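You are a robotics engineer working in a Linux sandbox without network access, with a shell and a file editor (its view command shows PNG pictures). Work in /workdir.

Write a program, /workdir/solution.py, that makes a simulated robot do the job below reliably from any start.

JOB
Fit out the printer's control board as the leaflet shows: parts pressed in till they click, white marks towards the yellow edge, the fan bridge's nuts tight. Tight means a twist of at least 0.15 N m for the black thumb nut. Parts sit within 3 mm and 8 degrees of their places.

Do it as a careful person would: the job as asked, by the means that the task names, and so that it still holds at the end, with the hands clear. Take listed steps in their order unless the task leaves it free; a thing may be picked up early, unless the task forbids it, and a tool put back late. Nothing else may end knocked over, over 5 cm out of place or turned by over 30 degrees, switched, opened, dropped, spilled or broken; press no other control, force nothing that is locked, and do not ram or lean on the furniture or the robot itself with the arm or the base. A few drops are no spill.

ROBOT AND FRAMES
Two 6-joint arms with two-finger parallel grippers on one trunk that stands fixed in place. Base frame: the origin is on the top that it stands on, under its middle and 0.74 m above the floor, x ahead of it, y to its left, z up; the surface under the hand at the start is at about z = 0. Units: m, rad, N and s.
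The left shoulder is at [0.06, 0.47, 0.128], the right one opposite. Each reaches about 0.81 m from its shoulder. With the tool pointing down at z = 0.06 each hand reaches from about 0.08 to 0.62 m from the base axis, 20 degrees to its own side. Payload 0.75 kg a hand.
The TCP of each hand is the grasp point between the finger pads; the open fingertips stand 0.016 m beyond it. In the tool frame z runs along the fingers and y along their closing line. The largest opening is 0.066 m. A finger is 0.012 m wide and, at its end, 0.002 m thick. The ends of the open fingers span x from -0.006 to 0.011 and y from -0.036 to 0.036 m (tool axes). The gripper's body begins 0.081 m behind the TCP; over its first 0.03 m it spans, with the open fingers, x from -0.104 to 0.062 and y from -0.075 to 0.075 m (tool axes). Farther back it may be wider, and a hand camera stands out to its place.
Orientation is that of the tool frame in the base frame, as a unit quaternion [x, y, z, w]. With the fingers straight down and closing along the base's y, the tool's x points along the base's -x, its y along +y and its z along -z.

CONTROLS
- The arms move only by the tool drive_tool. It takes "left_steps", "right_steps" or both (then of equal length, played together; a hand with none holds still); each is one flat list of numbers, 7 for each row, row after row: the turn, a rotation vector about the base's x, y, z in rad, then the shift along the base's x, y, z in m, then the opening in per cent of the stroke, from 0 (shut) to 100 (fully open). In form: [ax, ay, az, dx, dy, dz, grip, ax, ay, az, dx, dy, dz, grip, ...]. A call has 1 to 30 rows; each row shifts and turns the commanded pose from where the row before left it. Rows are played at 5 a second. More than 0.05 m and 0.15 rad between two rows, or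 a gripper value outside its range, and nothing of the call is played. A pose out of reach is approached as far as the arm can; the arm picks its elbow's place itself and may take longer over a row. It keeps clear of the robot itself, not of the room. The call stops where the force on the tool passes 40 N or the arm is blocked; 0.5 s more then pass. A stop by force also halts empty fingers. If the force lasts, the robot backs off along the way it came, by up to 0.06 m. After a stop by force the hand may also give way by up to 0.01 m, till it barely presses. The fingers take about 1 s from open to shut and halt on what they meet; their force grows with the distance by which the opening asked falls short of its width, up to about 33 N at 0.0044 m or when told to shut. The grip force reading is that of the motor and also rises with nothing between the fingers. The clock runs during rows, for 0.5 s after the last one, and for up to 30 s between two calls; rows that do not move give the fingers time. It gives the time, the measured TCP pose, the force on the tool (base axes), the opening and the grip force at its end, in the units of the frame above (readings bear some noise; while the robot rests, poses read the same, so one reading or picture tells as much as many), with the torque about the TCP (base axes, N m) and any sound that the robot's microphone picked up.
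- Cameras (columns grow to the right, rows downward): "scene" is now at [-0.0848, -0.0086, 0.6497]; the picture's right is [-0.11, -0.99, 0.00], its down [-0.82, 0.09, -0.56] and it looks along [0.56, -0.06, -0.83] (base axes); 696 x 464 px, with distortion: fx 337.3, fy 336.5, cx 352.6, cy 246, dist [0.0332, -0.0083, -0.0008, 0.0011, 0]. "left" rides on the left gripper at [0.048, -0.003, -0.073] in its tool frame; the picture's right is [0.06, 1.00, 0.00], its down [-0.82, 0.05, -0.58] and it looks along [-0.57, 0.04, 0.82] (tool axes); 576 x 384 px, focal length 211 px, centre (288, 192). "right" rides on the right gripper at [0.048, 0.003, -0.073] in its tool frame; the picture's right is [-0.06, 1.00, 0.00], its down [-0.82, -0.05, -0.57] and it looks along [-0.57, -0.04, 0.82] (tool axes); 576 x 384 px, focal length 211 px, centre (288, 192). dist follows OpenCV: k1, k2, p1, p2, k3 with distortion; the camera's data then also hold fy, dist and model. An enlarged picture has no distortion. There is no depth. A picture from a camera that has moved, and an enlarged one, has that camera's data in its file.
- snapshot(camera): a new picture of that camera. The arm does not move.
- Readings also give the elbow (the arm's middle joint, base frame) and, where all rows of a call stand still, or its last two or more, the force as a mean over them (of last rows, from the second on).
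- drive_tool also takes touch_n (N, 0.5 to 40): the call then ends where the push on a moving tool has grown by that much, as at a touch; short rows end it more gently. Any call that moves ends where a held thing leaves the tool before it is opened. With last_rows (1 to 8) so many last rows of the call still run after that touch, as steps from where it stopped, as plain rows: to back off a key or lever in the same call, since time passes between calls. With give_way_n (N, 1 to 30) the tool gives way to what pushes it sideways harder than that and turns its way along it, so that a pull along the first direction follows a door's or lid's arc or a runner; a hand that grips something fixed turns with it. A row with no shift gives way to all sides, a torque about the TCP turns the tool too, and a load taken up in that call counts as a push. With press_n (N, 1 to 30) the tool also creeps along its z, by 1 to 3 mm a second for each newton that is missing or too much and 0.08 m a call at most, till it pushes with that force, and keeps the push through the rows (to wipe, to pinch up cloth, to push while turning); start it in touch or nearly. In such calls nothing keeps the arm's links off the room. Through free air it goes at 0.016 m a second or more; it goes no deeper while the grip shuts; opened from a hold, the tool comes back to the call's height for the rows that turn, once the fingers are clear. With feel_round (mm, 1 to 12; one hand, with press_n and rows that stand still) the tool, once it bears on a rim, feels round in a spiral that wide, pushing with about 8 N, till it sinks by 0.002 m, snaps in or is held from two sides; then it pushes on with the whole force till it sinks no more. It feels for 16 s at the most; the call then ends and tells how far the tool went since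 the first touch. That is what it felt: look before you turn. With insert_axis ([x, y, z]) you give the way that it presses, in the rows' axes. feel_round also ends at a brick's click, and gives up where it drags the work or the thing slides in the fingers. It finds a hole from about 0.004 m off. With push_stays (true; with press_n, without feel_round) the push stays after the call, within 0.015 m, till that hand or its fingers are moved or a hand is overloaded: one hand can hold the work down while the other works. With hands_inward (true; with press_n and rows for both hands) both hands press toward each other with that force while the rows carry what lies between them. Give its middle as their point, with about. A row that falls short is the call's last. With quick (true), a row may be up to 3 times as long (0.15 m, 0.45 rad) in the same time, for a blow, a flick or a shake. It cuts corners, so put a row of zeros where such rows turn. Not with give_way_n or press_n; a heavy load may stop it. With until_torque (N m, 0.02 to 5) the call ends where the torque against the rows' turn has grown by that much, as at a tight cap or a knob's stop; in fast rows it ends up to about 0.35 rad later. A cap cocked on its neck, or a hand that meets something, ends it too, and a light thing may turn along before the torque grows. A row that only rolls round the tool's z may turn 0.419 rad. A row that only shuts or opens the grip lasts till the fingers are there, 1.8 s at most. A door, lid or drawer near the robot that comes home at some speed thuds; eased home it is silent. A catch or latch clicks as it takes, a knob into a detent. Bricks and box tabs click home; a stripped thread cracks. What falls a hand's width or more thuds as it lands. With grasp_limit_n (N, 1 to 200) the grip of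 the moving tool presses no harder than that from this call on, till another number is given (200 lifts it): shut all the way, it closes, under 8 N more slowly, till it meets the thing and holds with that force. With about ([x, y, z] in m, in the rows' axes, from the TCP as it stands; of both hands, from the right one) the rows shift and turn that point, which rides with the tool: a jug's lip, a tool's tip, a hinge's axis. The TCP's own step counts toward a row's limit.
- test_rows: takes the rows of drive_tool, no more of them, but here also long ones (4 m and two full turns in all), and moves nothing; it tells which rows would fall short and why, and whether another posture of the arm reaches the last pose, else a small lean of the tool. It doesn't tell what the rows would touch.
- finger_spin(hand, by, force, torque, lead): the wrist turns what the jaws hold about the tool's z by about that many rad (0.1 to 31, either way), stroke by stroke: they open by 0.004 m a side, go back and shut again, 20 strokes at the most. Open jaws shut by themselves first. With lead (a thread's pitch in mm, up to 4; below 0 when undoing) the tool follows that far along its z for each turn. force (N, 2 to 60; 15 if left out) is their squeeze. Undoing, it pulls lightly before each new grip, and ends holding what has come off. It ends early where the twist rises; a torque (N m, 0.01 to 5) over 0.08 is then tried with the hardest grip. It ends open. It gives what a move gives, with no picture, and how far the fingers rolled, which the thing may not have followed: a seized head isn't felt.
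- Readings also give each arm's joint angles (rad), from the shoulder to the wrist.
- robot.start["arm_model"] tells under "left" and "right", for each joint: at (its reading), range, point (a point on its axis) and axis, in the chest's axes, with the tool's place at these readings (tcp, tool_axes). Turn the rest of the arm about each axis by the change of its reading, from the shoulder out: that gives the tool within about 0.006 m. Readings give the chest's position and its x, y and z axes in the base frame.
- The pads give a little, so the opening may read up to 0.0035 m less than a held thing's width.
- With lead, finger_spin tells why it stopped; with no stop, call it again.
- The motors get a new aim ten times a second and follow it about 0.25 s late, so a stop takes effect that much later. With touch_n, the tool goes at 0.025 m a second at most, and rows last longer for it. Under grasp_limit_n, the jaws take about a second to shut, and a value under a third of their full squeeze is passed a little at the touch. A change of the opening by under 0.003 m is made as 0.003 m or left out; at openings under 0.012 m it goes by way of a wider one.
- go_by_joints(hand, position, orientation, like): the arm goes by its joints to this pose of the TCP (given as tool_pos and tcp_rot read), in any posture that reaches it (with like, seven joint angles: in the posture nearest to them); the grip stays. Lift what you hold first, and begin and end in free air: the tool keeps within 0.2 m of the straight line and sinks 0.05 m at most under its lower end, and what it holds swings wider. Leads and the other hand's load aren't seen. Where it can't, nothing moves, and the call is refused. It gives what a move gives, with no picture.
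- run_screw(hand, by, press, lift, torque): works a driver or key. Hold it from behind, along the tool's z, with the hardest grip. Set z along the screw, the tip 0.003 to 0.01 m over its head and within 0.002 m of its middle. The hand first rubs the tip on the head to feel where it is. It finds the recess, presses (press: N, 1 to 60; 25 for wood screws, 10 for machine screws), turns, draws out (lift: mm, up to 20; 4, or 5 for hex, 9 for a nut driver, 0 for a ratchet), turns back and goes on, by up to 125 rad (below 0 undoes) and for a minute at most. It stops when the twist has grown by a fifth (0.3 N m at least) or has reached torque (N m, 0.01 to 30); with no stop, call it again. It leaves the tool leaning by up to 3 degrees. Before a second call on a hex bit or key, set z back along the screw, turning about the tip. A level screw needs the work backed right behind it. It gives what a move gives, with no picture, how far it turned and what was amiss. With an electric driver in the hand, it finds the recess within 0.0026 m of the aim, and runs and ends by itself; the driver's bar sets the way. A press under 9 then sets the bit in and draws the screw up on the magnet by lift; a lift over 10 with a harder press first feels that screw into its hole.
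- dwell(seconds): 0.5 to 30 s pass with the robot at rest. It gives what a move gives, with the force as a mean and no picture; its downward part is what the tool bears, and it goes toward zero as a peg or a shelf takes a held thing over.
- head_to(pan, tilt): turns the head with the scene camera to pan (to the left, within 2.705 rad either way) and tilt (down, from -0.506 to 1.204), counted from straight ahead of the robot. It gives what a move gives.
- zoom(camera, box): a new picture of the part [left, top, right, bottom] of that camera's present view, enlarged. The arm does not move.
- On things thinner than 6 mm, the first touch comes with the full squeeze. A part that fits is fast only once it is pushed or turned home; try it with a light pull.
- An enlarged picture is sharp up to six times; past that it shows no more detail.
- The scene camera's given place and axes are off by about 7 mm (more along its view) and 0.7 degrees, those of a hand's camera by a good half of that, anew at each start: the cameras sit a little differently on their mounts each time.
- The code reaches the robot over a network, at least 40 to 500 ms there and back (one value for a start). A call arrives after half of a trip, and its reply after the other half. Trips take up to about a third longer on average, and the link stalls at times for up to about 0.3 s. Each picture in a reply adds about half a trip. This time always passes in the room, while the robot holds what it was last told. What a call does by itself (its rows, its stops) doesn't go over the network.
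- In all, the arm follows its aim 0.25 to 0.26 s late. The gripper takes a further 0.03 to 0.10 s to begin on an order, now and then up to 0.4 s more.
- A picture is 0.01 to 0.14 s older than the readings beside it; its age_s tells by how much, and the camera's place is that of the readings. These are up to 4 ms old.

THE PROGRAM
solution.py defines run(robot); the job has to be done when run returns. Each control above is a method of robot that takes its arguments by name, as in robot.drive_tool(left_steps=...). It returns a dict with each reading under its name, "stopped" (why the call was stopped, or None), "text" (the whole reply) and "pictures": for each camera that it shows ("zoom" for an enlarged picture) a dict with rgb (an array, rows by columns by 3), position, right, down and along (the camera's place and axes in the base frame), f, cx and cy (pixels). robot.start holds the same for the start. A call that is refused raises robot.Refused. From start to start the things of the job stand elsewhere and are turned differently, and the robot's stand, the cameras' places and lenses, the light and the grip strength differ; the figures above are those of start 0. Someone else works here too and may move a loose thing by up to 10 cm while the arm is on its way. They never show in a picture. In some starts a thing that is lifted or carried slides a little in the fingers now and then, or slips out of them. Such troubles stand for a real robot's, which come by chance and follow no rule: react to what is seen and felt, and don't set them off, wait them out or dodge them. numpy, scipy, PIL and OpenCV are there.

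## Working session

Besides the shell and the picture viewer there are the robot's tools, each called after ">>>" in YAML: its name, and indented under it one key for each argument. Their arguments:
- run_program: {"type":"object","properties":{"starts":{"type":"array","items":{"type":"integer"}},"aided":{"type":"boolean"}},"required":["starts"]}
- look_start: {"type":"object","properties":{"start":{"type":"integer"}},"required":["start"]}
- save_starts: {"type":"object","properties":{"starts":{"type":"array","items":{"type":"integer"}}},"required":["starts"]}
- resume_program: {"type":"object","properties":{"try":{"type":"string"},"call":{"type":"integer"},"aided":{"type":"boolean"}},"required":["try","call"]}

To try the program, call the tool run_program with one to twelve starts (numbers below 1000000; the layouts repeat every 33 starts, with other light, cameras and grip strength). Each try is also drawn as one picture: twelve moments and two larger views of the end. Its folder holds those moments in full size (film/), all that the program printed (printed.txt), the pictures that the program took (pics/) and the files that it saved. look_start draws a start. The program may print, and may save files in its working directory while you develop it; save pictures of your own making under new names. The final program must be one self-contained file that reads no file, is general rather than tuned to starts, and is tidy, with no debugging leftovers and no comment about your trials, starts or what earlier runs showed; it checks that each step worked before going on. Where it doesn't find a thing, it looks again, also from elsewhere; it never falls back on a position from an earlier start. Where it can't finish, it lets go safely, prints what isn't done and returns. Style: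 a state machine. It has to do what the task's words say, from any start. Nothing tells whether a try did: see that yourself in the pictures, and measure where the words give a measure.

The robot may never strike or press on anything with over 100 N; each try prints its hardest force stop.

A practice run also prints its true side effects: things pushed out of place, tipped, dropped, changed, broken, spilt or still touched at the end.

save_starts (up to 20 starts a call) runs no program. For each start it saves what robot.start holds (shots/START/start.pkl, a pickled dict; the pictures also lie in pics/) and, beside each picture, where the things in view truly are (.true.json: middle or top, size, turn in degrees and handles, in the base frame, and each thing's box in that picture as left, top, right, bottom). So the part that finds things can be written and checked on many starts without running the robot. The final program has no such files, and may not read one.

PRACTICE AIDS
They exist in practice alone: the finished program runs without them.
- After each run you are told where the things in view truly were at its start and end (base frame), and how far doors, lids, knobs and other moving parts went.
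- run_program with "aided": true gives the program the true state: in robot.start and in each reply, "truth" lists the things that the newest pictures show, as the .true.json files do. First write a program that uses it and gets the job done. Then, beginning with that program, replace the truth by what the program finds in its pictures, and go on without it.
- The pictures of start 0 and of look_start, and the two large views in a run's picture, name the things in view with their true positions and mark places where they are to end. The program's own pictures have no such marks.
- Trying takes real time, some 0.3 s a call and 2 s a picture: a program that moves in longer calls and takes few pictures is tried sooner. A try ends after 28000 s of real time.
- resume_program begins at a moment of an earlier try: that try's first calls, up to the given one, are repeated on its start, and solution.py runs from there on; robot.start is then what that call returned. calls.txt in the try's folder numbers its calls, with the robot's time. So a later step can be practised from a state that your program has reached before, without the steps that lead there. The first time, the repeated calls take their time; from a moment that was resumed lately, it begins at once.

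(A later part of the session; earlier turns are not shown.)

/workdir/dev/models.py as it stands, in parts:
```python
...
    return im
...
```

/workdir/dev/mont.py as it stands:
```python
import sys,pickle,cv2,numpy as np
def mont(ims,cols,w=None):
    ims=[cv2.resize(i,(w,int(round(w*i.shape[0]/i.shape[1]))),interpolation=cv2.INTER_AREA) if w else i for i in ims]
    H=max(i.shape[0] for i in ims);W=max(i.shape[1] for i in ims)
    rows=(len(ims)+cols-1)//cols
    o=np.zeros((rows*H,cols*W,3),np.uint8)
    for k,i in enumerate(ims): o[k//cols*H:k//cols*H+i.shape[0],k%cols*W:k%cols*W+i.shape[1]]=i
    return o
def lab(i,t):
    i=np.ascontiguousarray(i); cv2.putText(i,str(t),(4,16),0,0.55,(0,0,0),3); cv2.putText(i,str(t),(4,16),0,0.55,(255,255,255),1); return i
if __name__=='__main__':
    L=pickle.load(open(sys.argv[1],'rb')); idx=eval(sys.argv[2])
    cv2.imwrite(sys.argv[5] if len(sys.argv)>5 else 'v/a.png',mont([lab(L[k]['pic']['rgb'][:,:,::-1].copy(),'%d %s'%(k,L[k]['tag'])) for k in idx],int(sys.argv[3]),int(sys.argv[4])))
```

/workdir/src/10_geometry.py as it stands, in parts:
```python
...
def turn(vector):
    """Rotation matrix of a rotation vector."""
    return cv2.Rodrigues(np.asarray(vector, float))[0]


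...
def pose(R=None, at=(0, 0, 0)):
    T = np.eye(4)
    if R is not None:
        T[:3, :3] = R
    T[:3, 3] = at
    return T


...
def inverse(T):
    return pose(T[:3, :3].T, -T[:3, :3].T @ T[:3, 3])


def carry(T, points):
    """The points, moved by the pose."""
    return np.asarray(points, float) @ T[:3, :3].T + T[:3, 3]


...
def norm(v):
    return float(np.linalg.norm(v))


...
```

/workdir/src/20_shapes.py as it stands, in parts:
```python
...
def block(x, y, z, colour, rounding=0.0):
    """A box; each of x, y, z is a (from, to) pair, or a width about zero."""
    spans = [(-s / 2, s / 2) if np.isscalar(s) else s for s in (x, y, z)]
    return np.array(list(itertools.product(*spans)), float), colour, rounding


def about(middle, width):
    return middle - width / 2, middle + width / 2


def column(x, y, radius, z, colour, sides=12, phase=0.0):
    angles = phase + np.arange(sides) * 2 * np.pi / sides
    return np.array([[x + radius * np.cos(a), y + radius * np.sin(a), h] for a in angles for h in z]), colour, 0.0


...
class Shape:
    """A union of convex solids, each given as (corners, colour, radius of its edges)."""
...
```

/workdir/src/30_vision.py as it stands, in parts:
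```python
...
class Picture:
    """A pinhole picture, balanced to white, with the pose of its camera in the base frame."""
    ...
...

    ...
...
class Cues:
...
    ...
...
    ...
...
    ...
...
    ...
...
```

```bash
            rgb = cv2.undistort(rgb, lens, np.array(shot["dist"], float), None, pinhole)
        return cls(rgb.astype("f") / np.asarray(white, "f"), shot["f"], (shot["cx"] - 0.5, shot["cy"] - 0.5),
                   pose(u @ vt, 1000 * np.array(shot["position"])))

    @property
    def tone(self):
        """The picture with its shadows lifted, for finding edges."""
        if self._tone is None:
            self._tone = cv2.GaussianBlur(np.sqrt(self.rgb + 0.02) * 230, (0, 0), 0.8)
        return self._tone

    def project(self, points):
        """Pixels of points in the camera's frame."""
        return self.focal * points[..., :2] / np.maximum(points[..., 2:], 1.0) + self.centre

    def ray(self, pixel):
        pixel = np.asarray(pixel, float)
        return unit(np.concatenate([(pixel - self.centre) / self.focal, np.ones(pixel.shape[:-1] + (1,))], -1))

    def shows(self, points, margin=3):
        pixel = self.project(points)
        return (points[..., 2] > 15) & np.all((pixel >= margin) & (pixel <= self.size - 1 - margin), axis=-1)

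    def scaled(self, factor):
        size = np.maximum(8, np.round(self.size * factor)).astype(int)
        factor = size[0] / self.size[0]
        rgb = cv2.resize(self.rgb, None, fx=factor, fy=factor, interpolation=cv2.INTER_AREA)
        return Picture(rgb, self.focal * factor, (self.centre + 0.5) * factor - 0.5, self.camera)

    def window(self, target, half_width, scale):
        """A square picture that looks straight at a point of the camera's frame, `scale` pixels to the mm."""
        focal, half = scale * norm(target), int(half_width * scale)
        source = self.scaled(1.5 * focal / self.focal) if focal < 0.6 * self.focal else self
        R = align(Z, target)
        lens = [np.array([[f, 0, c[0]], [0, f, c[1]], [0, 0, 1.0]])
                for f, c in ((source.focal, source.centre), (focal, (half, half)))]
        rgb = cv2.warpPerspective(source.rgb, lens[0] @ R @ np.linalg.inv(lens[1]), (2 * half + 1,) * 2,
                                  flags=cv2.INTER_LINEAR | cv2.WARP_INVERSE_MAP, borderMode=cv2.BORDER_REPLICATE)
        return Picture(rgb, focal, (half, half), self.camera @ pose(R)), pose(R)


class Cues:
    """Maps that score a model's face points by their colour and its edge points by their direction."""
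    BINS = 12

    def __init__(self, picture, surroundings=True):
        self.picture = picture
        likeness = colour_maps(picture.rgb)
        telling = 1.0
        if surroundings:
            cell = np.clip(np.sqrt(picture.rgb) * 17, 0, 19).astype(int) @ np.array([400, 20, 1])
            rim = np.ones(cell.shape, bool)
            rim[len(rim) // 7:-(len(rim) // 7), len(rim) // 7:-(len(rim) // 7)] = False
            telling = 1 / (1 + 150 * np.bincount(cell[rim], minlength=8000)[cell] / rim.sum())
        colour = likeness * telling - 0.7 * (1 - likeness)
        colour[COLOURS.index("metal")] = likeness[COLOURS.index("metal")] - 0.6
        tone = np.sqrt(picture.rgb + 0.02) * 230
        gx, gy = cv2.Sobel(tone, -1, 1, 0) / 8, cv2.Sobel(tone, -1, 0, 1) / 8
        xx, xy, yy = (np.einsum("ijk,ijk->ij", a, b) for a, b in ((gx, gx), (gx, gy), (gy, gy)))
        total = xx + yy + 1e-6
        strength = total / (total + 40)
        edges = []
        for a in np.arange(self.BINS) * np.pi / self.BINS:
            s, c = np.float32(np.sin(a)), np.float32(np.cos(a))
            share = (xx * s * s - 2 * xy * s * c + yy * c * c) / total
            share *= share
            edges.append(strength * share * share - 0.22)
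        self.sharp = np.concatenate([colour, edges]).astype("f")
        self._blurred = {}

    def maps(self, blur):
        if blur not in self._blurred:
            maps = np.array([cv2.GaussianBlur(m, (0, 0), blur) for m in self.sharp])
            maps[len(COLOURS):] = (maps[len(COLOURS):] + 0.22) * np.sqrt(max(1.0, blur)) - 0.22
            maps[:, [0, -1]], maps[:, :, [0, -1]] = 0, 0
            self._blurred[blur] = maps
        return self._blurred[blur]

    def layers(self, colours, directions):
        """Map index of face points with these colours, then of edge points with these directions."""
        bins = np.round(directions * self.BINS / np.pi).astype(int) % self.BINS + len(COLOURS)
        return np.concatenate([np.broadcast_to(colours, bins.shape[:-1] + colours.shape[-1:]), bins], -1)

    def lookup(self, blur, layers, u, v):
        maps = self.maps(blur)
        _, rows, columns = maps.shape
        u, v = np.clip(u + 0.5, 0, columns - 1).astype(np.int32), np.clip(v + 0.5, 0, rows - 1).astype(np.int32)
        return maps.ravel().take((layers * (rows * columns)).astype(np.int32) + v * columns + u)

    def scorer(self, T, sight):
        """A function that scores small moves (turns about a pivot, shifts) of the model at pose T."""
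        picture = self.picture
        edge = carry(T, sight.edge)
        along = picture.project(edge + sight.tangent @ T[:3, :3].T) - picture.project(edge)
        layers = self.layers(sight.colour, np.arctan2(along[:, 1], along[:, 0]))
        points = np.vstack([carry(T, sight.face), edge])
        weight = np.r_[np.full(len(sight.face), sight.face_area), EDGE_WORTH * sight.edge_weight].astype("f")

        def score(steps, pivot, blur):
            R = Rotation.from_rotvec(steps[:, :3]).as_matrix().astype("f")
            moved = R @ (points - pivot).T.astype("f") + (pivot + steps[:, 3:]).astype("f")[:, :, None]
            scale = np.float32(picture.focal) / np.maximum(moved[:, 2], 1)
            u, v = (moved[:, k] * scale + np.float32(picture.centre[k]) for k in (0, 1))
            return self.lookup(blur, layers, u, v) @ weight / weight.sum(), float(weight.sum())

        return score


EDGE_WORTH = 4.0  # mm2 of matching face that one mm of matching edge is worth


@dataclass
class Fit:
    """A model's pose in a camera's frame, with the evidence for it."""
    pose: np.ndarray
    edges: float = 0.0      # share of its visible edges that the picture has
    colour: float = 0.0     # share of its visible faces that have their colour
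    score: float = 0.0      # evidence in all, to rank poses of one model in one picture
    seen: float = 0.0       # mm of visible edge
    information: np.ndarray = None


class Matcher:
    """Fits one shape to one picture. `hidden` are (shape, pose in the camera's frame) that may cover it."""

    def __init__(self, picture, shape, near, hidden=(), margin=10.0):
        self.picture, self.shape, self.hidden = picture, shape, hidden
        self.large = shape.radius > 60
        if self.large:
            self.coarse, self.to_coarse = picture.scaled(min(1.0, 260 / picture.size[0])), np.eye(4)
        else:
            self.coarse, from_coarse = picture.window(near, shape.radius + margin, 2.0)
            self.to_coarse = inverse(from_coarse)
        self.cues = Cues(self.coarse, surroundings=not self.large)

    def sight(self, T, faces, edges):
        eye = inverse(T)[:3, 3]

        def wanted(points):
            points = carry(T, points)
            keep = self.picture.shows(points)
            for shape, place in self.hidden:
                k = np.flatnonzero(keep & shape_may_cover(shape, place, points))
                if len(k):
                    keep[k] = shape.cast(inverse(place)[:3, 3], points[k] @ place[:3, :3])[0] > 0.995
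            return keep

        if self.large:
            half = self.picture.size / 2
            distance = norm(carry(T, self.shape.middle))
            low, high = [(self.picture.size * s - self.picture.centre) / self.picture.focal * distance for s in (0, 1)]
            corners = carry(T, self.shape.hull)
            if corners[:, 2].min() > 15:
                spread = corners[:, :2] / corners[:, 2:] * distance
                low, high = np.maximum(low, spread.min(0)), np.minimum(high, spread.max(0))
            rays, area = ray_grid(low, np.maximum(high, low + 1), distance, 2 * faces, T[:3, :3].T)
        else:
            rays, area = self.shape.rays_from(eye, faces)
        return self.shape.sight(eye, rays, area, wanted, edges)

    def search(self, T, pivot, spread, rounds=(2.0, 2.0, 1.2, 1.2, 0.7), count=150):
        """Seeks the best pose near T. `spread` is the doubt in turn about the pivot and in shift."""
        sight = self.sight(T, 260, 320)
        if len(sight.edge) < 8:
            return T
        start = self.to_coarse @ T
        score, centre = self.cues.scorer(start, sight), carry(start, pivot)
        R = start[:3, :3]
        root = np.kron(np.eye(2), R) @ spread
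        pixel = norm(centre) / self.coarse.focal
        reach = np.sqrt((root[3:5] ** 2).sum(1)).max()
        mean, scatter = np.zeros(6), np.eye(6)
        if reach > 2 * pixel:
            line = np.linspace(-2.5, 2.5, int(np.clip(5 * reach / (2 * pixel), 5, 31)) | 1)
            across = np.linalg.svd(root[3:5])[2][:2]
            tries = np.array(list(itertools.product(line, line))) @ across
            mean = tries[np.argmax(score(tries @ root.T, centre, rounds[0])[0] - 0.004 * (tries ** 2).sum(1))]
            scatter -= across.T @ across * (1 - min(1.0, 2.5 * pixel / reach))
        for blur in rounds:
            tries = mean + RANDOM.normal(size=(count, 6)) @ scatter.T
            tries[0] = mean
            order = np.argsort(0.002 * (tries ** 2).sum(1) - score(tries @ root.T, centre, blur)[0])
            best, weight = tries[order[:count // 10]], np.linspace(2, 0.2, count // 10)
            drift = best - mean
            mean = weight @ best / weight.sum()
            scatter = np.linalg.cholesky(0.75 * (drift.T * weight) @ drift / weight.sum() + 0.2 * scatter @ scatter.T
                                         + 1e-6 * np.eye(6))
        return inverse(self.to_coarse) @ nudge(root @ mean, centre) @ start

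    def edge_offsets(self, T, sight, reach):
        """Seeks each edge point's edge across its direction: the normals, offsets in pixels and contrasts."""
        picture, points = self.picture, carry(T, sight.edge)
        pixel = picture.project(points)
        along = unit(picture.project(points + 0.1 * sight.tangent @ T[:3, :3].T) - pixel)
        normal = np.c_[-along[:, 1], along[:, 0]]
        step = max(0.6, reach / 9)
        offsets = np.arange(-int(reach / step) - 2, int(reach / step) + 3) * step
        line = (pixel[:, None] + offsets[None, :, None] * normal[:, None]).astype("f")
        stride = max(1.3, 0.25 * picture.focal / points[:, 2].mean())
        profiles = [cv2.remap(picture.tone, line + (s * stride * along[:, None]).astype("f"), None, cv2.INTER_LINEAR,
                              borderMode=cv2.BORDER_REPLICATE) for s in (-1, 0, 1)]
        mean = sum(profiles) / 3
        rise, aslant = (mean[:, 2:] - mean[:, :-2]) / (2 * step), (profiles[2] - profiles[0])[:, 1:-1] / (2 * stride)
        contrast = np.sqrt(np.einsum("ijk,ijk->ij", rise, rise))
        clean = contrast - 1.5 * np.sqrt(np.einsum("ijk,ijk->ij", aslant, aslant))
        offsets = offsets[1:-1]
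        peak = (contrast[:, 1:-1] >= contrast[:, :-2]) & (contrast[:, 1:-1] >= contrast[:, 2:])
        merit = peak * np.sqrt(np.clip(clean[:, 1:-1], 0, 25)) * np.exp(-(offsets[1:-1] / reach) ** 2)
        row, k = np.arange(len(pixel)), merit.argmax(1) + 1
        a, b, c = contrast[row, k - 1], contrast[row, k], contrast[row, k + 1]
        offset = offsets[k] + step * np.clip(0.5 * (a - c) / (a - 2 * b + c - 1e-6), -0.5, 0.5)
        return normal, offset, np.where(merit.max(1) > 0, clean[row, k], 0) * picture.shows(points)

    def jacobian(self, T, points, normal, pivot):
        """Pixels that edge points move along their normals per turn about the pivot and shift, in model axes."""
        seen = carry(T, points)
        depth = seen[:, 2:]
        pull = self.picture.focal * np.c_[normal / depth, -(normal * seen[:, :2]).sum(1)[:, None] / depth ** 2]
        pull = pull @ T[:3, :3]
        return np.c_[np.cross(points - pivot, pull), pull]

    def refine(self, T, pivot, spread, prior=None, reaches=(1.2, 0.7, 0.4), most=700):
        """Draws the model's edges onto the picture's. `reaches` are in mm; the pose `prior` holds it lightly."""
        prior = T if prior is None else prior
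        hold = np.linalg.inv(spread @ spread.T)
        scale = self.picture.focal / norm(carry(T, pivot))
        sight = None
        for n, reach in enumerate(reaches):
            if n % 2 == 0:
                sight = self.sight(T, 300 if n >= len(reaches) - 2 else 1, most)
            if len(sight.edge) < 8:
                return Fit(T, information=np.zeros((6, 6)))
            reach = max(reach * scale, 1.5 + reach * 1.5)
            for _ in range(2):
                normal, offset, contrast = self.edge_offsets(T, sight, reach)
                J = self.jacobian(T, sight.edge, normal, pivot)
                found = np.clip((contrast - 0.7) / 2.5, 0, 1)
                trust = found * sight.edge_weight / (3 * max(1.0, 0.12 * scale) ** 2)
                back, step = gap(np.eye(4), inverse(T) @ prior, pivot), np.zeros(6)
                for width in (0.6, 0.35, 0.22, 0.22):
                    weight = trust / (1 + ((offset - J @ step) / (width * reach)) ** 2) ** 2
                    information = (J.T * weight) @ J
                    step = np.linalg.solve(information + hold, (J.T * weight) @ offset + hold @ back)
                T = T @ nudge(step, pivot)
        match = found * np.exp(-0.5 * ((offset - J @ step) / max(0.7, 0.14 * scale)) ** 2)
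        pixel = self.coarse.project(carry(self.to_coarse @ T, sight.face))
        colour = self.cues.lookup(0.7, sight.colour, pixel[:, 0], pixel[:, 1])
        length = sight.edge_weight.sum()
        return Fit(T, float(match @ sight.edge_weight / length), float(np.mean(colour > -0.2)) if len(colour) else 0.0,
                   float(colour.sum() * sight.face_area + EDGE_WORTH * (match - 0.35) @ sight.edge_weight),
                   float(length), information)

    def track(self, T, spread, pivot=None, tries=3, enough=0.7):
        """The best fit near the expected pose T."""
        pivot = self.shape.middle if pivot is None else pivot
        fits = [self.refine(T, pivot, spread)]
        for _ in range(tries):
            if len(fits) > 1 and max(fits, key=lambda fit: fit.score).edges > enough:
                break
            fits.append(self.refine(self.search(T, pivot, spread), pivot, spread, T))
        return max(fits, key=lambda fit: fit.score)

    def templates(self, distance):
        """The shape as seen from all round: per view its orientation, flat points, colours, directions, weights."""
        key = 170.0 if distance < 350 else 750.0
        if key not in self.shape.templates:
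            views = []
            for k in np.arange(110) + 0.5:
                height, bearing = 1 - k / 55, k * 2.399963
                flat = np.sqrt(1 - height ** 2)
                R = facing([flat * np.cos(bearing), flat * np.sin(bearing), height]).T
                eye = self.shape.middle - key * R[2]
                sight = self.shape.sight(eye, *self.shape.rays_from(eye, 70), most=150)
                local = (np.vstack([sight.face, sight.edge]) - eye) @ R.T
                along = sight.tangent @ R.T
                weight = np.r_[np.full(len(sight.face), sight.face_area), EDGE_WORTH * sight.edge_weight]
                views.append((R, (key * (local[:, 0] + 1j * local[:, 1]) / local[:, 2]).astype("F"), sight.colour,
                              np.arctan2(along[:, 1], along[:, 0]), weight.astype("f")))
            self.shape.templates[key] = views
        return self.shape.templates[key]

    def recognise(self, symmetry, slack=2.0, keep=10):
        """Fits the shape, in any orientation, to what lies in the middle of the window. The best come first."""
        distance = self.coarse.focal / 2.0
        rolls = np.arange(24) * np.pi / 12
        line = np.arange(-slack, slack + 0.1, 2.0)
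        shifts = (line[:, None] + 1j * line).ravel().astype("F")
        guesses = []
        for R, flat, colours, directions, weight in self.templates(distance):
            body = colours == np.bincount(colours).argmax()
            offset = flat[:len(colours)][body].mean()
            spots = 2.0 * (np.exp(1j * rolls).astype("F")[:, None, None] * (flat - offset) + shifts[:, None])
            layers = self.cues.layers(colours, directions + rolls[:, None])[:, None]
            half = np.float32(self.coarse.centre[0])
            scores = self.cues.lookup(2.0, layers, spots.real + half, spots.imag + half) @ weight
            for k in np.argsort(-scores.max(1))[:3]:
                at = shifts[scores[k].argmax()] - np.exp(1j * rolls[k]) * offset
                guesses.append((scores[k].max(), turn(rolls[k] * Z) @ R, [at.real, at.imag, distance]))
        chosen = []
        for _, R, at in sorted(guesses, key=lambda guess: -guess[0]):
            T = inverse(self.to_coarse) @ pose(R, at) @ shift(-self.shape.middle)
            if all(angle_between(T @ S, other) > 28 * DEG for other in chosen for S in symmetry):
                chosen.append(T)
                if len(chosen) == keep:
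                    break
        return chosen


def shape_may_cover(shape, place, points):
    """Whether the rays to these points of the camera's frame pass the shape's bounding sphere."""
    middle = carry(place, shape.middle)
    rays = unit(points)
    return np.linalg.norm(middle - (rays @ middle)[:, None] * rays, axis=1) < shape.radius


def doubt(angle, distance, T=None, depth=None):
    """Spread of a pose in model axes; with `depth`, that is the doubt along the camera's line of sight."""
    spread = np.diag([angle] * 3 + [distance] * 3).astype(float)
    if depth is not None:
        ray = unit(inverse(T)[:3, 3])
        spread[3:, 3:] += (depth - distance) * np.outer(ray, ray)
    return spread


EOF
cat > dev/models.py <<'EOF'
import sys,pickle,time,glob; sys.path.insert(0,'/workdir/dev')
for _f in ('10_geometry','20_shapes','30_vision'): exec(compile(open('/workdir/src/%s.py'%_f).read(),_f,'exec'))
from mont import mont,lab
np.set_printoptions(precision=2,suppress=True,linewidth=160)
def draw(shape,pic,T,scale=1,hidden=()):
    im=cv2.resize(np.clip(pic.rgb[:,:,::-1]*200,0,255).astype('u1'),None,fx=scale,fy=scale,interpolation=cv2.INTER_CUBIC)
    s=shape.sight(inverse(T)[:3,3],np.array([[0,0,1.]]),1,None,3000); Pc=carry(T,s.edge)
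    for u in (pic.project(Pc[Pc[:,2]>5])+.5)*scale-.5:
        if np.abs(u).max()<5000: cv2.circle(im,tuple(int(x) for x in np.round(u*16)),10,(255,255,0),-1,cv2.LINE_AA,4)
    return im
def bundle(build,par,free,pics,Ts,spacing,rad=2.5,its=4,verbose=True,hid=None):
    for it in range(its):
        m=Shape(build(par),spacing); c=m.middle; dP=[]
        for nme in free:
            q=dict(par); q[nme]+=0.01; V=np.vstack([v[0] for v in build(q)])
            dP.append((V[m.ends[:,0]]*(1-m.share)+V[m.ends[:,1]]*m.share-m.points)/0.01)
        dP=np.array(dP); rows=[]
        for i,(pic,T) in enumerate(zip(pics,Ts)):
            M=Matcher.__new__(Matcher); M.picture=pic; M.shape=m; M.hidden=hid[i] if hid else (); M.large=m.radius>60
            s=M.sight(T,1,3000); n,e,g=M.edge_offsets(T,s,rad); J=M.jacobian(T,s.edge,n,c)
            rows.append((J,np.einsum('pnk,nk->np',dP[:,s.index],J[:,3:]),e,np.clip((g-1.5)/5,0,1)*(s.edge_weight/spacing)**2))
        xs=[np.zeros(6) for _ in pics]; y=np.zeros(len(free))
        for _ in range(6):
            H=np.eye(len(free))*3; b=np.zeros(len(free)); keep=[]; res=[]
            for (J,K,e,w0),x in zip(rows,xs):
                r=e-J@x-K@y; w=w0/(1+(r/(0.2*rad+0.1))**2); res+=list(r[w0>.5])
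                A=np.linalg.inv((J.T*w)@J+np.diag([100,100,100,.01,.01,.01])); B=(J.T*w)@K; ja=(J.T*w)@e
                H+=(K.T*w)@K-B.T@A@B; b+=(K.T*w)@e-B.T@A@ja; keep.append((A,B,ja))
            y=np.linalg.solve(H,b); xs=[A@(ja-B@y) for A,B,ja in keep]
        Ts=[T@nudge(x,c) for T,x in zip(Ts,xs)]; par=dict(par)
        for nme,v in zip(free,y): par[nme]+=v
    if verbose:
        sd=np.sqrt(np.diag(np.linalg.inv(H)))
        print('median |res| px %.2f'%np.median(np.abs(res))); print(', '.join('%s=%.2f'%(n,par[n])+('?' if s>0.15 else '') for n,s in zip(free,sd)))
    return par,Ts
def whites(start):
    """rough white per camera from the mat in the start pictures"""
    st=pickle.load(open('/workdir/shots/%d/start.pkl'%start,'rb')); out={}
    import json
    br=[t for c in('scene','left') for t in json.load(open('/workdir/shots/%d/pics/000_%s.true.json'%(start,c)))['things'] if 'driver' in t['name'] or 'fuse' in t['name'] or 'term' in t['name'] or 'module' in t['name']]
    pts=np.array([t['centre'] for t in br if t['foot_top_z'][0]>0.006])*1000; pts[:,2]=8
    pts=(pts[:,None]+np.array([[20,0,0],[-20,0,0],[0,20,0],[0,-20,0]])).reshape(-1,3)
    for c,p in st['pictures'].items():
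        P=Picture.of(p,1); q=carry(inverse(P.camera),pts); u=P.project(q[P.shows(q)]).astype(int)
        v=cv2.blur(P.rgb,(3,3))[u[:,1],u[:,0]]; v=v[v.sum(1)>200]
        out[c]=np.median(v,0)/[0.64,0.71,0.77] if len(v)>2 else np.array([200.,200,200])
    return out
BP=dict(dX=44,dP=32,dR=12.7,dW=4.8,dL=22.4,dH=8.5,pX=0,pY=48,pR=15.24,pW=4.8,pL=42.9,pH=8.5,wY=-3,wL=24.6,r1=-44,r2=-81.5,rX=0,rW=24.4,rD=18,rH=9,
 sY=92.5,sX=0,sW=6.5,sL=12.4,sH=9,fX=-44,f1=90,f2=68,f3=46,fW=7.5,fL=20.8,fH=9,tX=-44,t1=16,t2=-13,t3=-47,t4=-84,gW=15.6,oW=23.6,tD=11.6,tH=8.5,
 bx1=69,by=106,tx1=70,ty=108,tz=-0.8,yx0=-70,yx1=-63,yy=108,yz=1,yz0=-6,kX=44,kY=95,kR=5.5,kH=35,uR=3,uH=48)
def board(p):
    cb=lambda x,y,sx,sy,h,c: block(about(x,sx),about(y,sy),(0,h),c)
    S=[block((p['yx1'],p['bx1']),2*p['by'],(p['tz']-.01,0),'board'),block((p['yx1'],p['tx1']),2*p['ty'],(-5,p['tz']),'black'),block((p['yx0'],p['yx1']),2*p['yy'],(p['yz0'],p['yz']),'gold')]
    for k,c in zip(range(2,-3,-1),['blue','blue','gold','gold','red']):
        for s in(-1,1): S.append(cb(p['dX'],k*p['dP']+s*p['dR']/2,p['dL'],p['dW'],p['dH'],c))
    for y,L in((p['pY'],p['pL']),(p['wY'],p['wL'])):
        for s in(-1,1): S.append(cb(p['pX']+s*p['pR']/2,y,p['pW'],L,p['pH'],'black'))
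    for y in(p['r1'],p['r2']): S.append(cb(p['rX'],y,p['rD'],p['rW'],p['rH'],'white'))
    S.append(cb(p['sX'],p['sY'],p['sL'],p['sW'],p['sH'],'metal'))
    for y in(p['f1'],p['f2'],p['f3']): S.append(cb(p['fX'],y,p['fL'],p['fW'],p['fH'],'black'))
    for y,w in((p['t1'],p['gW']),(p['t2'],p['gW']),(p['t3'],p['oW']),(p['t4'],p['oW'])): S.append(cb(p['tX'],y,p['tD'],w,p['tH'],'black'))
    for s in(-1,1): S+=[column(p['kX'],s*p['kY'],p['kR'],(0,p['kH']),'metal',6),column(p['kX'],s*p['kY'],p['uR'],(p['kH'],p['uH']),'metal',16)]
    return S
EOF
cat > dev/fitboard3.py <<'EOF'
exec(open('/workdir/dev/models.py').read())
m=Shape(board(BP),2.0); data=[]; ims=[]
for run,st in [('007',0)]+[('008',s) for s in(1,2,3,5,10,14)]:
    L=pickle.load(open(f'runs/{run}_start{st}/log.pkl','rb')); wh=whites(st)
    P=Picture.of(L[1]['pic'],wh['scene'])
    hue=colour_maps(P.rgb)[COLOURS.index('board')]>0.5
    _,lb,stt,ce=cv2.connectedComponentsWithStats(cv2.morphologyEx(hue.astype('u1'),cv2.MORPH_CLOSE,np.ones((9,9)))); d=P.camera[:3,:3]@P.ray(ce[1+stt[1:,4].argmax()])
    W=shift(P.camera[:3,3]+d*(64-P.camera[2,3])/d[2]); t0=time.time()
    f=Matcher(P,m,None).track(inverse(P.camera)@W,doubt(0.02,8)); W=P.camera@f.pose
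    print(st,wh,'%.2f %.2f %.2fs'%(f.edges,f.colour,time.time()-t0),W[:3,3],turn_vector(W[:3,:3])/DEG)
    data.append((st,'scene',P,f.pose,L[1]['r'])); W=shift(W[:3,3])
    for k,l in enumerate(L):
        if l['tag']=='board' and l['cam']!='scene' and l['box']:
            P=Picture.of(l['pic'],wh[l['cam']]); t0=time.time()
            f=Matcher(P,m,None).track(inverse(P.camera)@W,doubt(0.035,10),tries=4,enough=0.5); D=gap(P.camera,W@inverse(f.pose))
            print('  ',k,l['cam'],'%.2f %.2f %.2fs'%(f.edges,f.colour,time.time()-t0),D[:3]/DEG,D[3:])
            data.append((st,l['cam'],P,f.pose,l['r'])); ims.append(lab(draw(m,P,f.pose),'%d/%d'%(st,k)))
cv2.imwrite('v/b.png',mont(ims,8,240))
pickle.dump([(a,b,(P.rgb,P.focal,P.centre,P.camera),T,r) for a,b,P,T,r in data],open('v/board3.pkl','wb'))
EOF
python3 dev/fitboard3.py
```

```text
0 {'scene': array([190.62, 186.23, 186.44]), 'right': array([209.2 , 209.7 , 190.91]), 'left': array([218.58, 173.4 , 153.54])} 0.62 0.93 0.18s [301.69  -1.27  63.8 ] [ 0.01 -1.25 -0.21]
   3 right 0.51 0.78 0.11s [ 0.53 -1.58 -0.36] [ 8.94  3.46 -6.07]
   5 right 0.51 0.50 0.20s [-0.32 -0.9  -0.94] [ 8.42  4.26 -6.93]
   7 right 0.47 0.63 0.23s [-0.21  0.32 -0.8 ] [12.83  2.16 -3.55]
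   9 right 0.49 0.77 0.22s [-0.43 -0.64  0.14] [13.27  2.85 -3.09]
   11 right 0.43 0.86 0.17s [-0.77 -1.25  2.37] [15.89  5.11 -1.48]
   13 right 0.57 0.69 0.10s [ 0.07 -0.34  2.43] [13.47  5.18 -3.53]
   15 right 0.44 0.62 0.23s [ 0.3  -2.6   2.62] [ 9.49  9.81 -2.86]
   17 right 0.42 0.86 0.20s [ 1.15 -1.33  3.63] [ 9.13  0.5  -5.13]
   19 right 0.42 0.80 0.21s [ 0.65 -0.98  2.34] [ 8.41  1.63 -4.9 ]
   21 right 0.46 0.76 0.21s [ 0.58 -0.54  2.28] [ 7.16  5.58 -2.49]
   23 left 0.49 0.79 0.21s [-0.28 -4.23  0.43] [ 3.97 -9.34 -5.68]
   25 left 0.52 0.57 0.11s [ 0.33 -3.34  2.08] [ 3.06 -7.75 -8.35]
   27 left 0.53 0.68 0.10s [ 0.54 -3.48  1.39] [ 2.59 -7.59 -5.78]
   29 left 0.47 0.74 0.21s [ 1.11 -3.11 -0.15] [ 5.29 -7.54  0.51]
   31 left 0.43 0.82 0.18s [ 1.47 -3.51 -0.94] [ 3.03 -6.79  0.71]
   33 left 0.53 0.71 0.12s [ 0.92 -1.78  0.96] [ 6.22 -8.61 -0.15]
   35 left 0.38 0.59 0.22s [ 0.73 -3.41 -0.04] [ 4.29 -7.62  1.56]
   37 left 0.40 0.82 0.20s [-0.37 -3.27 -1.74] [  1.36 -13.31  -0.42]
   39 left 0.36 0.77 0.21s [ 0.85 -1.57  0.34] [  2.44 -10.18   1.58]
   41 left 0.45 0.79 0.20s [-0.32 -2.8  -0.03] [ 3.19 -6.81 -1.07]
1 {'scene': array([137.33, 156.03, 167.68]), 'right': array([190.02, 185.29, 170.35]), 'left': array([170.66, 167.45, 164.5 ])} 0.68 0.91 0.16s [336.73 -44.94  66.99] [ 0.38 -0.68 -0.31]
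   15 right 0.51 0.67 0.11s [ 0.55  1.81 -2.63] [-1.7   3.2   7.11]
   16 right 0.53 0.68 0.09s [ 0.81  1.16 -2.87] [-3.32 -1.73  4.97]
   17 right 0.59 0.75 0.12s [-0.22  2.04 -2.51] [2.67 5.52 9.14]
2 {'scene': array([204.6 , 184.12, 176.05]), 'right': array([209.2 , 212.99, 210.1 ]), 'left': array([166.23, 139.36, 123.38])} 0.63 0.93 0.15s [344.79  -1.49  58.05] [ 0.07 -0.92 -0.37]
   15 right 0.56 0.82 0.09s [-1.39 -1.31 -0.99] [ 9.83 -5.42  4.23]
   16 right 0.43 0.68 0.21s [-1.66  0.01 -0.83] [16.39  2.47  6.61]
   17 right 0.42 0.76 0.24s [-2.02 -0.34 -1.27] [ 6.03 -2.1   5.96]
   28 left 0.54 0.80 0.18s [-0.13  1.52  0.08] [10.56  1.94  0.19]
   29 left 0.53 0.77 0.15s [-0.27  1.02 -0.14] [ 6.8   2.3  -0.86]
   30 left 0.41 0.71 0.21s [-0.41  2.23  0.03] [13.95 -0.56 -3.99]
3 {'scene': array([191.15, 189.05, 186.29]), 'right': array([182.29, 199.53, 165.8 ]), 'left': array([197.74, 192.8 , 189.61])} 0.63 0.91 0.15s [334.86   4.81  62.68] [-0.07 -0.3  -0.18]
   15 right 0.57 0.68 0.10s [-1.41  0.43 -1.07] [-3.37 -1.22  5.94]
   16 right 0.41 0.48 0.21s [-2.22  2.2  -0.84] [5.97 0.31 6.97]
   17 right 0.42 0.71 0.22s [-1.91  0.5  -1.02] [-2.92  4.49  6.75]
   26 left 0.54 0.80 0.10s [-3.01  3.49  2.56] [0.07 8.18 2.95]
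   27 left 0.51 0.76 0.09s [-2.53  3.25  2.17] [-0.75 11.46  7.56]
   28 left 0.34 0.63 0.20s [-2.37  4.68  1.71] [3.05 6.13 0.22]
5 {'scene': array([236.81, 219.17, 206.85]), 'right': array([200., 200., 200.]), 'left': array([247.83, 230.52, 214.  ])} 0.65 0.91 0.15s [326.06  47.21  56.04] [-0.43 -0.07  0.08]
   15 right 0.60 0.82 0.10s [ 1.98  1.91 -5.26] [-19.2   -3.69  -1.42]
   16 right 0.47 0.61 0.22s [ 0.95  2.14 -3.89] [-10.19  -4.66   0.85]
   17 right 0.48 0.66 0.23s [ 0.91  2.17 -3.98] [-10.98  -3.62   2.54]
   26 left 0.58 0.82 0.10s [-1.21 -1.53 -2.35] [-12.47  -6.64  -7.71]
   27 left 0.51 0.78 0.10s [-1.71 -1.93 -2.03] [-18.09  -4.83  -7.83]
   28 left 0.46 0.64 0.22s [ 0.09 -0.02 -2.76] [ -8.57 -12.48  -4.66]
10 {'scene': array([212.41, 199.22, 170.2 ]), 'right': array([213.45, 208.37, 196.75]), 'left': array([200., 200., 200.])} 0.72 0.92 0.10s [ 334.82 -195.34   50.8 ] [ 0.44  0.04 -0.31]
   15 right 0.57 0.81 0.11s [-0.57 -1.   -4.31] [ -3.65  11.3  -12.57]
   16 right 0.48 0.69 0.20s [-1.82 -0.69 -3.57] [-5.04 11.47 -7.65]
   17 right 0.53 0.79 0.13s [-0.66 -1.12 -4.38] [ -0.05   7.68 -14.02]
14 {'scene': array([191.93, 186.23, 182.47]), 'right': array([200., 200., 200.]), 'left': array([181.94, 166.51, 152.53])} 0.66 0.91 0.14s [333.04 201.22  60.53] [-0.56  0.06  0.12]
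   21 left 0.59 0.84 0.09s [ 1.95 -0.04 -1.09] [1.68 3.88 1.29]
   22 left 0.53 0.78 0.10s [ 2.43 -0.02 -1.12] [-1.4   4.59 -0.18]
   23 left 0.48 0.71 0.24s [ 2.07  1.78 -1.19] [ 4.74 -1.16  2.18]
```

```bash
cd /workdir && cat > dev/fitboard4.py <<'EOF'
exec(open('/workdir/dev/models.py').read())
D=pickle.load(open('v/board3.pkl','rb'))
pics=[Picture(*d[2]) for d in D]; Ts=[d[3] for d in D]
free=[k for k in BP if k not in('dP','pX')]; p=BP
for rad in (4,2.5,2):
    p,Ts=bundle(board,p,free,pics,Ts,2.5,rad,3,rad==2)
m=Shape(board(p),2.0)
pickle.dump((p,Ts),open('v/board4.pkl','wb'))
cv2.imwrite('v/b.png',mont([draw(m,pics[i],Ts[i],1.5) for i in (5,8)],2))
EOF
python3 dev/fitboard4.py
cat >> dev/models.py <<'EOF'
# parts: board-aligned (mark to -x), z=0 at the seat
DP=dict(px=21.6,py=15.6,h=2.5,t=1.6,hx=20.3,hy=2.5,row=12.7,pin=0.64,pl=6,s0=-4.3,s1=10,sy=12,sh=17,fin=2,base=6,m0=-9.8,m1=-6.3,my=9,mh=0.6,pitch=2.54)
def driver(p,c='blue'):
    top=p['h']+p['t']
    S=[block(p['px'],p['py'],(p['h'],top),c,0.3),block((p['s0'],p['s1']),p['sy'],(top,p['base']),c),block((p['m0'],p['m1']),p['my'],(top,top+p['mh']),'white')]
    for k in range(4): S.append(block((p['s0'],p['s1']),about((k-1.5)*(p['sy']-p['fin'])/3,p['fin']),(p['base'],p['sh']),c))
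    for s in(-1,1):
        S.append(block(p['hx'],about(s*p['row']/2,p['hy']),(0,p['h']),'black'))
        for k in range(8): S.append(block(about((k-3.5)*p['pitch'],p['pin']),about(s*p['row']/2,p['pin']),(-p['pl'],0),'gold'))
    return S
def module(p,n,c):
    top=p['h']+p['t']
    S=[block(p['px'],p['py'],(p['h'],top),c,0.3),block((p['m0'],p['m1']),p['my'],(top,top+p['mh']),'white')]
    for s in(-1,1):
        S.append(block(about(s*p['row']/2,p['hx']),p['hy'],(0,p['h']),'black'))
        for k in range(n): S.append(block(about(s*p['row']/2,p['pin']),about((k-(n-1)/2)*p['pitch'],p['pin']),(-p['pl'],0),'gold'))
    return S,top
PP=dict(px=20.6,py=44,h=2.5,t=1.6,hx=2.5,hy=40.6,row=15.24,pin=0.64,pl=6,m0=-7.5,m1=-4,my=16,mh=2,pitch=2.54,cx=10,cy=10,ch=1.5,c0=0,ux=8,u0=15,u1=22.5,uh=3,qx=8,qy=3,q0=-13,qh=1.5)
def proc(p):
    S,top=module(p,16,'blue')
    return S+[block(p['cx'],about(p['c0'],p['cy']),(top,top+p['ch']),'black'),block(p['ux'],(p['u0'],p['u1']),(top,top+p['uh']),'metal',0.3),block(p['qx'],about(p['q0'],p['qy']),(top,top+p['qh']),'metal',0.5)]
WP=dict(px=20.6,py=26,h=2.5,t=1.6,hx=2.5,hy=22.9,row=15.24,pin=0.64,pl=6,m0=-7.5,m1=-4,my=16,mh=2.5,pitch=2.54,cx=10,cy=11,ch=2.2,c0=0)
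def wifi(p):
    S,top=module(p,9,'purple')
    return S+[block(about(p['c0'],p['cx']),p['cy'],(top,top+p['ch']),'metal',0.3)]
RP=dict(x=16,y=22,h=24,bx=6.3,by=0.8,row=12,bl=8)
def relay(p): return [block(p['x'],p['y'],(0,p['h']),'black',0.9)]+[block(p['bx'],about(s*p['row']/2,p['by']),(-p['bl'],0),'gold') for s in(-1,1)]
FP=dict(x=18.4,y=4.4,h=10.5,cx=19,cy=5,ch=12.3,bx=5.2,by=0.7,row=9.3,bl=6.5)
def fuse(p,c='blue'): return [block(p['x'],p['y'],(0,p['h']),c,0.5),block(p['cx'],p['cy'],(p['h'],p['ch']),c,0.4)]+[block(about(s*p['row']/2,p['bx']),p['by'],(-p['bl'],0),'metal') for s in(-1,1)]
GP=dict(x=13,y=15,h=15,px=8,py=11,pl=7.5,p0=0,m0=-6.3,m1=-4,my=12,mh=0.6,sx=1,sp=7.6,sr=2.2)
OP=dict(GP,y=22.6,py=19,my=19)
def term(p,c='green'):
    n=2 if c=='green' else 3
    return [block(p['x'],p['y'],(0,p['h']),c,0.6),block(about(p['p0'],p['px']),p['py'],(-p['pl'],0),c,0.5),block((p['m0'],p['m1']),p['my'],(p['h'],p['h']+p['mh']),'white')]+[column(p['sx'],(k-(n-1)/2)*p['sp'],p['sr'],(p['h']-.1,p['h']+0.1),'metal',10) for k in range(n)]
FLIP=pose(turn(np.pi*Z))
KINDS={'driver':(driver,DP),'processor':(lambda p,c:proc(p),PP),'wireless':(lambda p,c:wifi(p),WP),'relay':(lambda p,c:relay(p),RP),'fuse':(fuse,FP),'green':(term,GP),'orange':(term,OP)}
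def kind_of(name):
    w=name.split()
    if 'driver' in w or 'fuse' in w: return w[1],{'yellow':'gold'}.get(w[0],w[0])
    return {'processor':('processor','blue'),'wireless':('wireless','purple'),'plug-in':('relay','black'),'green':('green','green'),'orange':('orange','orange')}[w[0]]
def blob(P,shape,colour,near,margin=16):
    W,B=P.window(near,shape.radius+margin,2.0)
    m=cv2.GaussianBlur(Cues(W).sharp[COLOURS.index(colour)],(0,0),1.5)>0.1
    n,lb,st,ce=cv2.connectedComponentsWithStats(m.astype('u1'))
    if n<2: return near
    k=1+np.argmax(st[1:,4]*np.exp(-((ce[1:]-W.centre)**2).sum(1)/2/20**2))
    return B[:3,:3]@W.ray(ce[k])*norm(near)
def locate(P,shape,colour,near,sym,keep=10):
    near=blob(P,shape,colour,near)
    M=Matcher(P,shape,near); fits=[]
    for T in M.recognise(sym,keep=keep):
        sp=doubt(0.16,1.5,T,0.04*norm(near))
        T=M.search(T,shape.middle,sp,(2.0,1.2,1.2,0.7),100)
        fits.append(M.refine(T,shape.middle,sp,most=400))
    fits.sort(key=lambda f:-f.score)
    out=[]
    for f in fits[:2]:
        for S in ([np.eye(4),FLIP] if len(sym)==1 else [np.eye(4)]):
            out.append(M.track(f.pose@S,doubt(0.07,1.0,f.pose,0.03*norm(near)),tries=1))
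    return sorted(out+fits[:1],key=lambda f:-f.score)
EOF
cat > dev/fitparts.py <<'EOF'
exec(open('/workdir/dev/models.py').read())
import json
T0={'drv_blue':('blue driver module',[255,200,16]),'drv_up':('blue driver module',[261,388,12]),'drv_red':('red driver module',[333,262,16]),'proc':('processor module',[265,274,15]),'wifi':('wireless module',[446,289,9]),'relay':('plug-in relay',[82,130,8]),'fuse':('blue fuse',[232,-191,11]),'green':('green terminal block',[316,-367,15]),'orange':('orange terminal block',[91,-132,7])}
import os
par=pickle.load(open('v/par.pkl','rb')) if os.path.exists('v/par.pkl') else {k:v[1] for k,v in KINDS.items()}
shapes={}; out=[]
for run,st in [('007',0)]+[('008',s) for s in(1,2,3,5,10,14)]:
    L=pickle.load(open(f'runs/{run}_start{st}/log.pkl','rb')); wh=whites(st)
    for k,l in enumerate(L):
        if l['tag'] in T0: name,c=T0[l['tag']]; th=None
        elif 'thing' in l: name,c=l['tag'],np.array(l['thing']['centre'])*1000; th=l['thing']
        else: continue
        kind,col=kind_of(name)
        if (kind,col) not in shapes: shapes[kind,col]=Shape(KINDS[kind][0](par[kind],col),0.8)
        sh=shapes[kind,col]; P=Picture.of(l['pic'],wh[l['cam']]); near=carry(inverse(P.camera),c)
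        if not P.shows(near,60): continue
        t0=time.time(); F=locate(P,sh,col,near,[np.eye(4),FLIP] if kind in('relay','fuse') else [np.eye(4)]); f=F[0]; W=P.camera@f.pose
        tilt=np.degrees(np.arccos(W[2,2]))
        out.append(dict(st=st,k=k,kind=kind,col=col,pic=(P.rgb.astype('f2'),P.focal,P.centre,P.camera),T=f.pose,e=f.edges,c=f.colour,tilt=tilt,true=th and th['tilt'],dt=time.time()-t0,dist=norm(carry(f.pose,sh.middle))-norm(near)))
pickle.dump(out,open('v/parts.pkl','wb'))
for kind in KINDS:
    print(kind,' '.join('%d/%d:%.2f,%.2f,%d%s'%(o['st'],o['k'],o['e'],o['c'],o['dist'],'' if o['true'] is None or abs(o['true']-o['tilt'])<10 else '!') for o in out if o['kind']==kind))
print(np.mean([o['dt'] for o in out]))
EOF
time python3 dev/fitparts.py
```

```text
median |res| px 0.14
dX=43.96, dR=12.69, dW=4.85, dL=22.24, dH=8.34, pY=47.96, pR=15.16, pW=4.75, pL=42.35, pH=7.91, wY=-2.99, wL=24.58, r1=-43.98, r2=-80.98, rX=-0.02, rW=24.03, rD=18.00, rH=9.67, sY=92.01, sX=-0.06, sW=6.70, sL=12.43, sH=8.64, fX=-44.08, f1=89.97, f2=67.98, f3=45.98, fW=7.51, fL=20.82, fH=8.59, tX=-44.08, t1=16.01, t2=-12.99, t3=-46.98, t4=-83.95, gW=15.74, oW=23.34, tD=11.48, tH=9.13, bx1=69.69, by=105.91, tx1=71.46, ty=108.84, tz=-2.51, yx0=-68.39, yx1=-61.10, yy=108.82, yz=-0.05, yz0=-9.73, kX=43.98, kY=95.04, kR=5.99, kH=32.97, uR=2.96, uH=48.00?
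driver 0/42:0.66,0.90,-2 0/43:0.67,0.91,-4 0/44:0.63,0.91,-2 0/45:0.75,0.90,2 0/46:0.71,0.74,0 0/47:0.67,0.78,-1 0/48:0.73,0.82,-3 0/49:0.65,0.81,1 0/50:0.66,0.52,-2 0/51:0.66,0.88,-2 0/52:0.79,0.87,-5 0/53:0.69,0.90,2 1/24:0.67,0.77,0 1/25:0.72,0.86,0 1/26:0.25,0.39,24! 1/27:0.77,0.87,-1 2/31:0.58,0.86,2 2/32:0.52,0.91,4! 2/33:0.73,0.56,1 2/34:0.80,0.92,2 3/29:0.64,0.94,-5 3/30:0.53,0.96,-1 3/31:0.66,0.83,0 3/32:0.68,0.90,3 3/33:0.57,0.93,0 3/34:0.60,0.93,-1 5/29:0.68,0.93,0 5/30:0.78,0.93,0 5/31:0.70,0.84,0 5/32:0.72,0.88,3 5/33:0.58,0.95,-1 5/34:0.70,0.96,0 10/24:0.51,0.89,3 10/25:0.70,0.87,1 10/26:0.66,0.79,3 10/27:0.75,0.94,7 14/24:0.68,0.93,-2 14/25:0.64,0.95,0 14/26:0.76,0.83,1 14/27:0.72,0.88,-1
processor 0/54:0.60,0.92,-2 0/55:0.55,0.88,-5 0/56:0.67,0.94,-2 0/57:0.51,0.94,2 1/28:0.59,0.95,0 1/29:0.53,0.90,-3 2/35:0.58,0.92,2 2/36:0.63,0.92,3 3/35:0.56,0.92,1 3/36:0.57,0.92,2 5/35:0.54,0.41,-4! 5/36:0.68,0.87,2 10/28:0.58,0.88,5 10/29:0.64,0.91,5 14/28:0.77,0.81,0 14/29:0.72,0.89,0
wireless 0/58:0.49,0.39,13 0/59:0.42,0.79,7 0/60:0.50,0.73,-1 0/61:0.39,0.75,9 1/30:0.56,0.92,2 1/31:0.59,0.93,3 2/37:0.38,0.53,4! 2/38:0.53,0.90,5 3/37:0.58,0.91,2 3/38:0.48,0.90,2 5/37:0.66,0.92,0 5/38:0.62,0.81,4 14/30:0.58,0.90,2 14/31:0.59,0.90,1
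relay 0/62:0.65,0.94,0 0/63:0.69,0.87,-7 0/64:0.57,0.72,31 0/65:0.69,0.68,4 1/32:0.71,0.98,4 1/33:0.75,0.93,0 2/39:0.77,0.82,4 2/40:0.49,0.96,34! 3/39:0.72,0.97,1 3/40:0.30,0.17,12! 10/30:0.62,0.89,2 10/31:0.42,0.92,23
fuse 0/70:0.68,0.99,-4 0/71:0.71,1.00,-9 0/72:0.86,1.00,-9 0/73:0.71,0.98,-9 1/18:0.69,1.00,0 1/19:0.81,0.98,-3 2/18:0.77,0.97,3 2/19:0.67,0.98,4 2/20:0.77,1.00,4 2/21:0.75,0.99,8 2/22:0.70,0.94,1 2/23:0.73,0.93,4 3/18:0.79,0.97,-2 3/19:0.34,0.57,7! 3/20:0.74,1.00,0 3/21:0.76,1.00,3 3/22:0.80,0.96,1 3/23:0.79,0.95,6 10/18:0.82,1.00,-5 10/19:0.74,0.99,-4 14/15:0.87,0.98,2 14/16:0.65,0.97,0 14/17:0.74,0.96,3 14/18:0.71,0.89,0
green 0/74:0.58,0.92,-1 0/75:0.57,0.86,-4 0/76:0.76,0.98,0 0/77:0.72,0.88,-2 1/20:0.57,0.79,0 1/21:0.63,0.90,1 2/24:0.66,0.95,7 2/25:0.62,0.99,10 3/24:0.69,0.25,3 3/25:0.50,0.44,9 10/20:0.68,0.98,0 10/21:0.61,0.97,0 14/19:0.73,0.99,8 14/20:0.58,0.96,8
orange 0/78:0.60,0.93,-2 0/79:0.51,0.96,9 0/80:0.57,0.91,-2 0/81:0.55,0.96,-4 1/22:0.71,0.95,2 1/23:0.72,0.94,2 2/26:0.64,0.95,6 2/27:0.67,0.89,10 10/22:0.62,0.90,-3 10/23:0.59,0.93,0
0.31119066385122446
real	0m41.801s
user	0m40.793s
sys	0m0.591s
```

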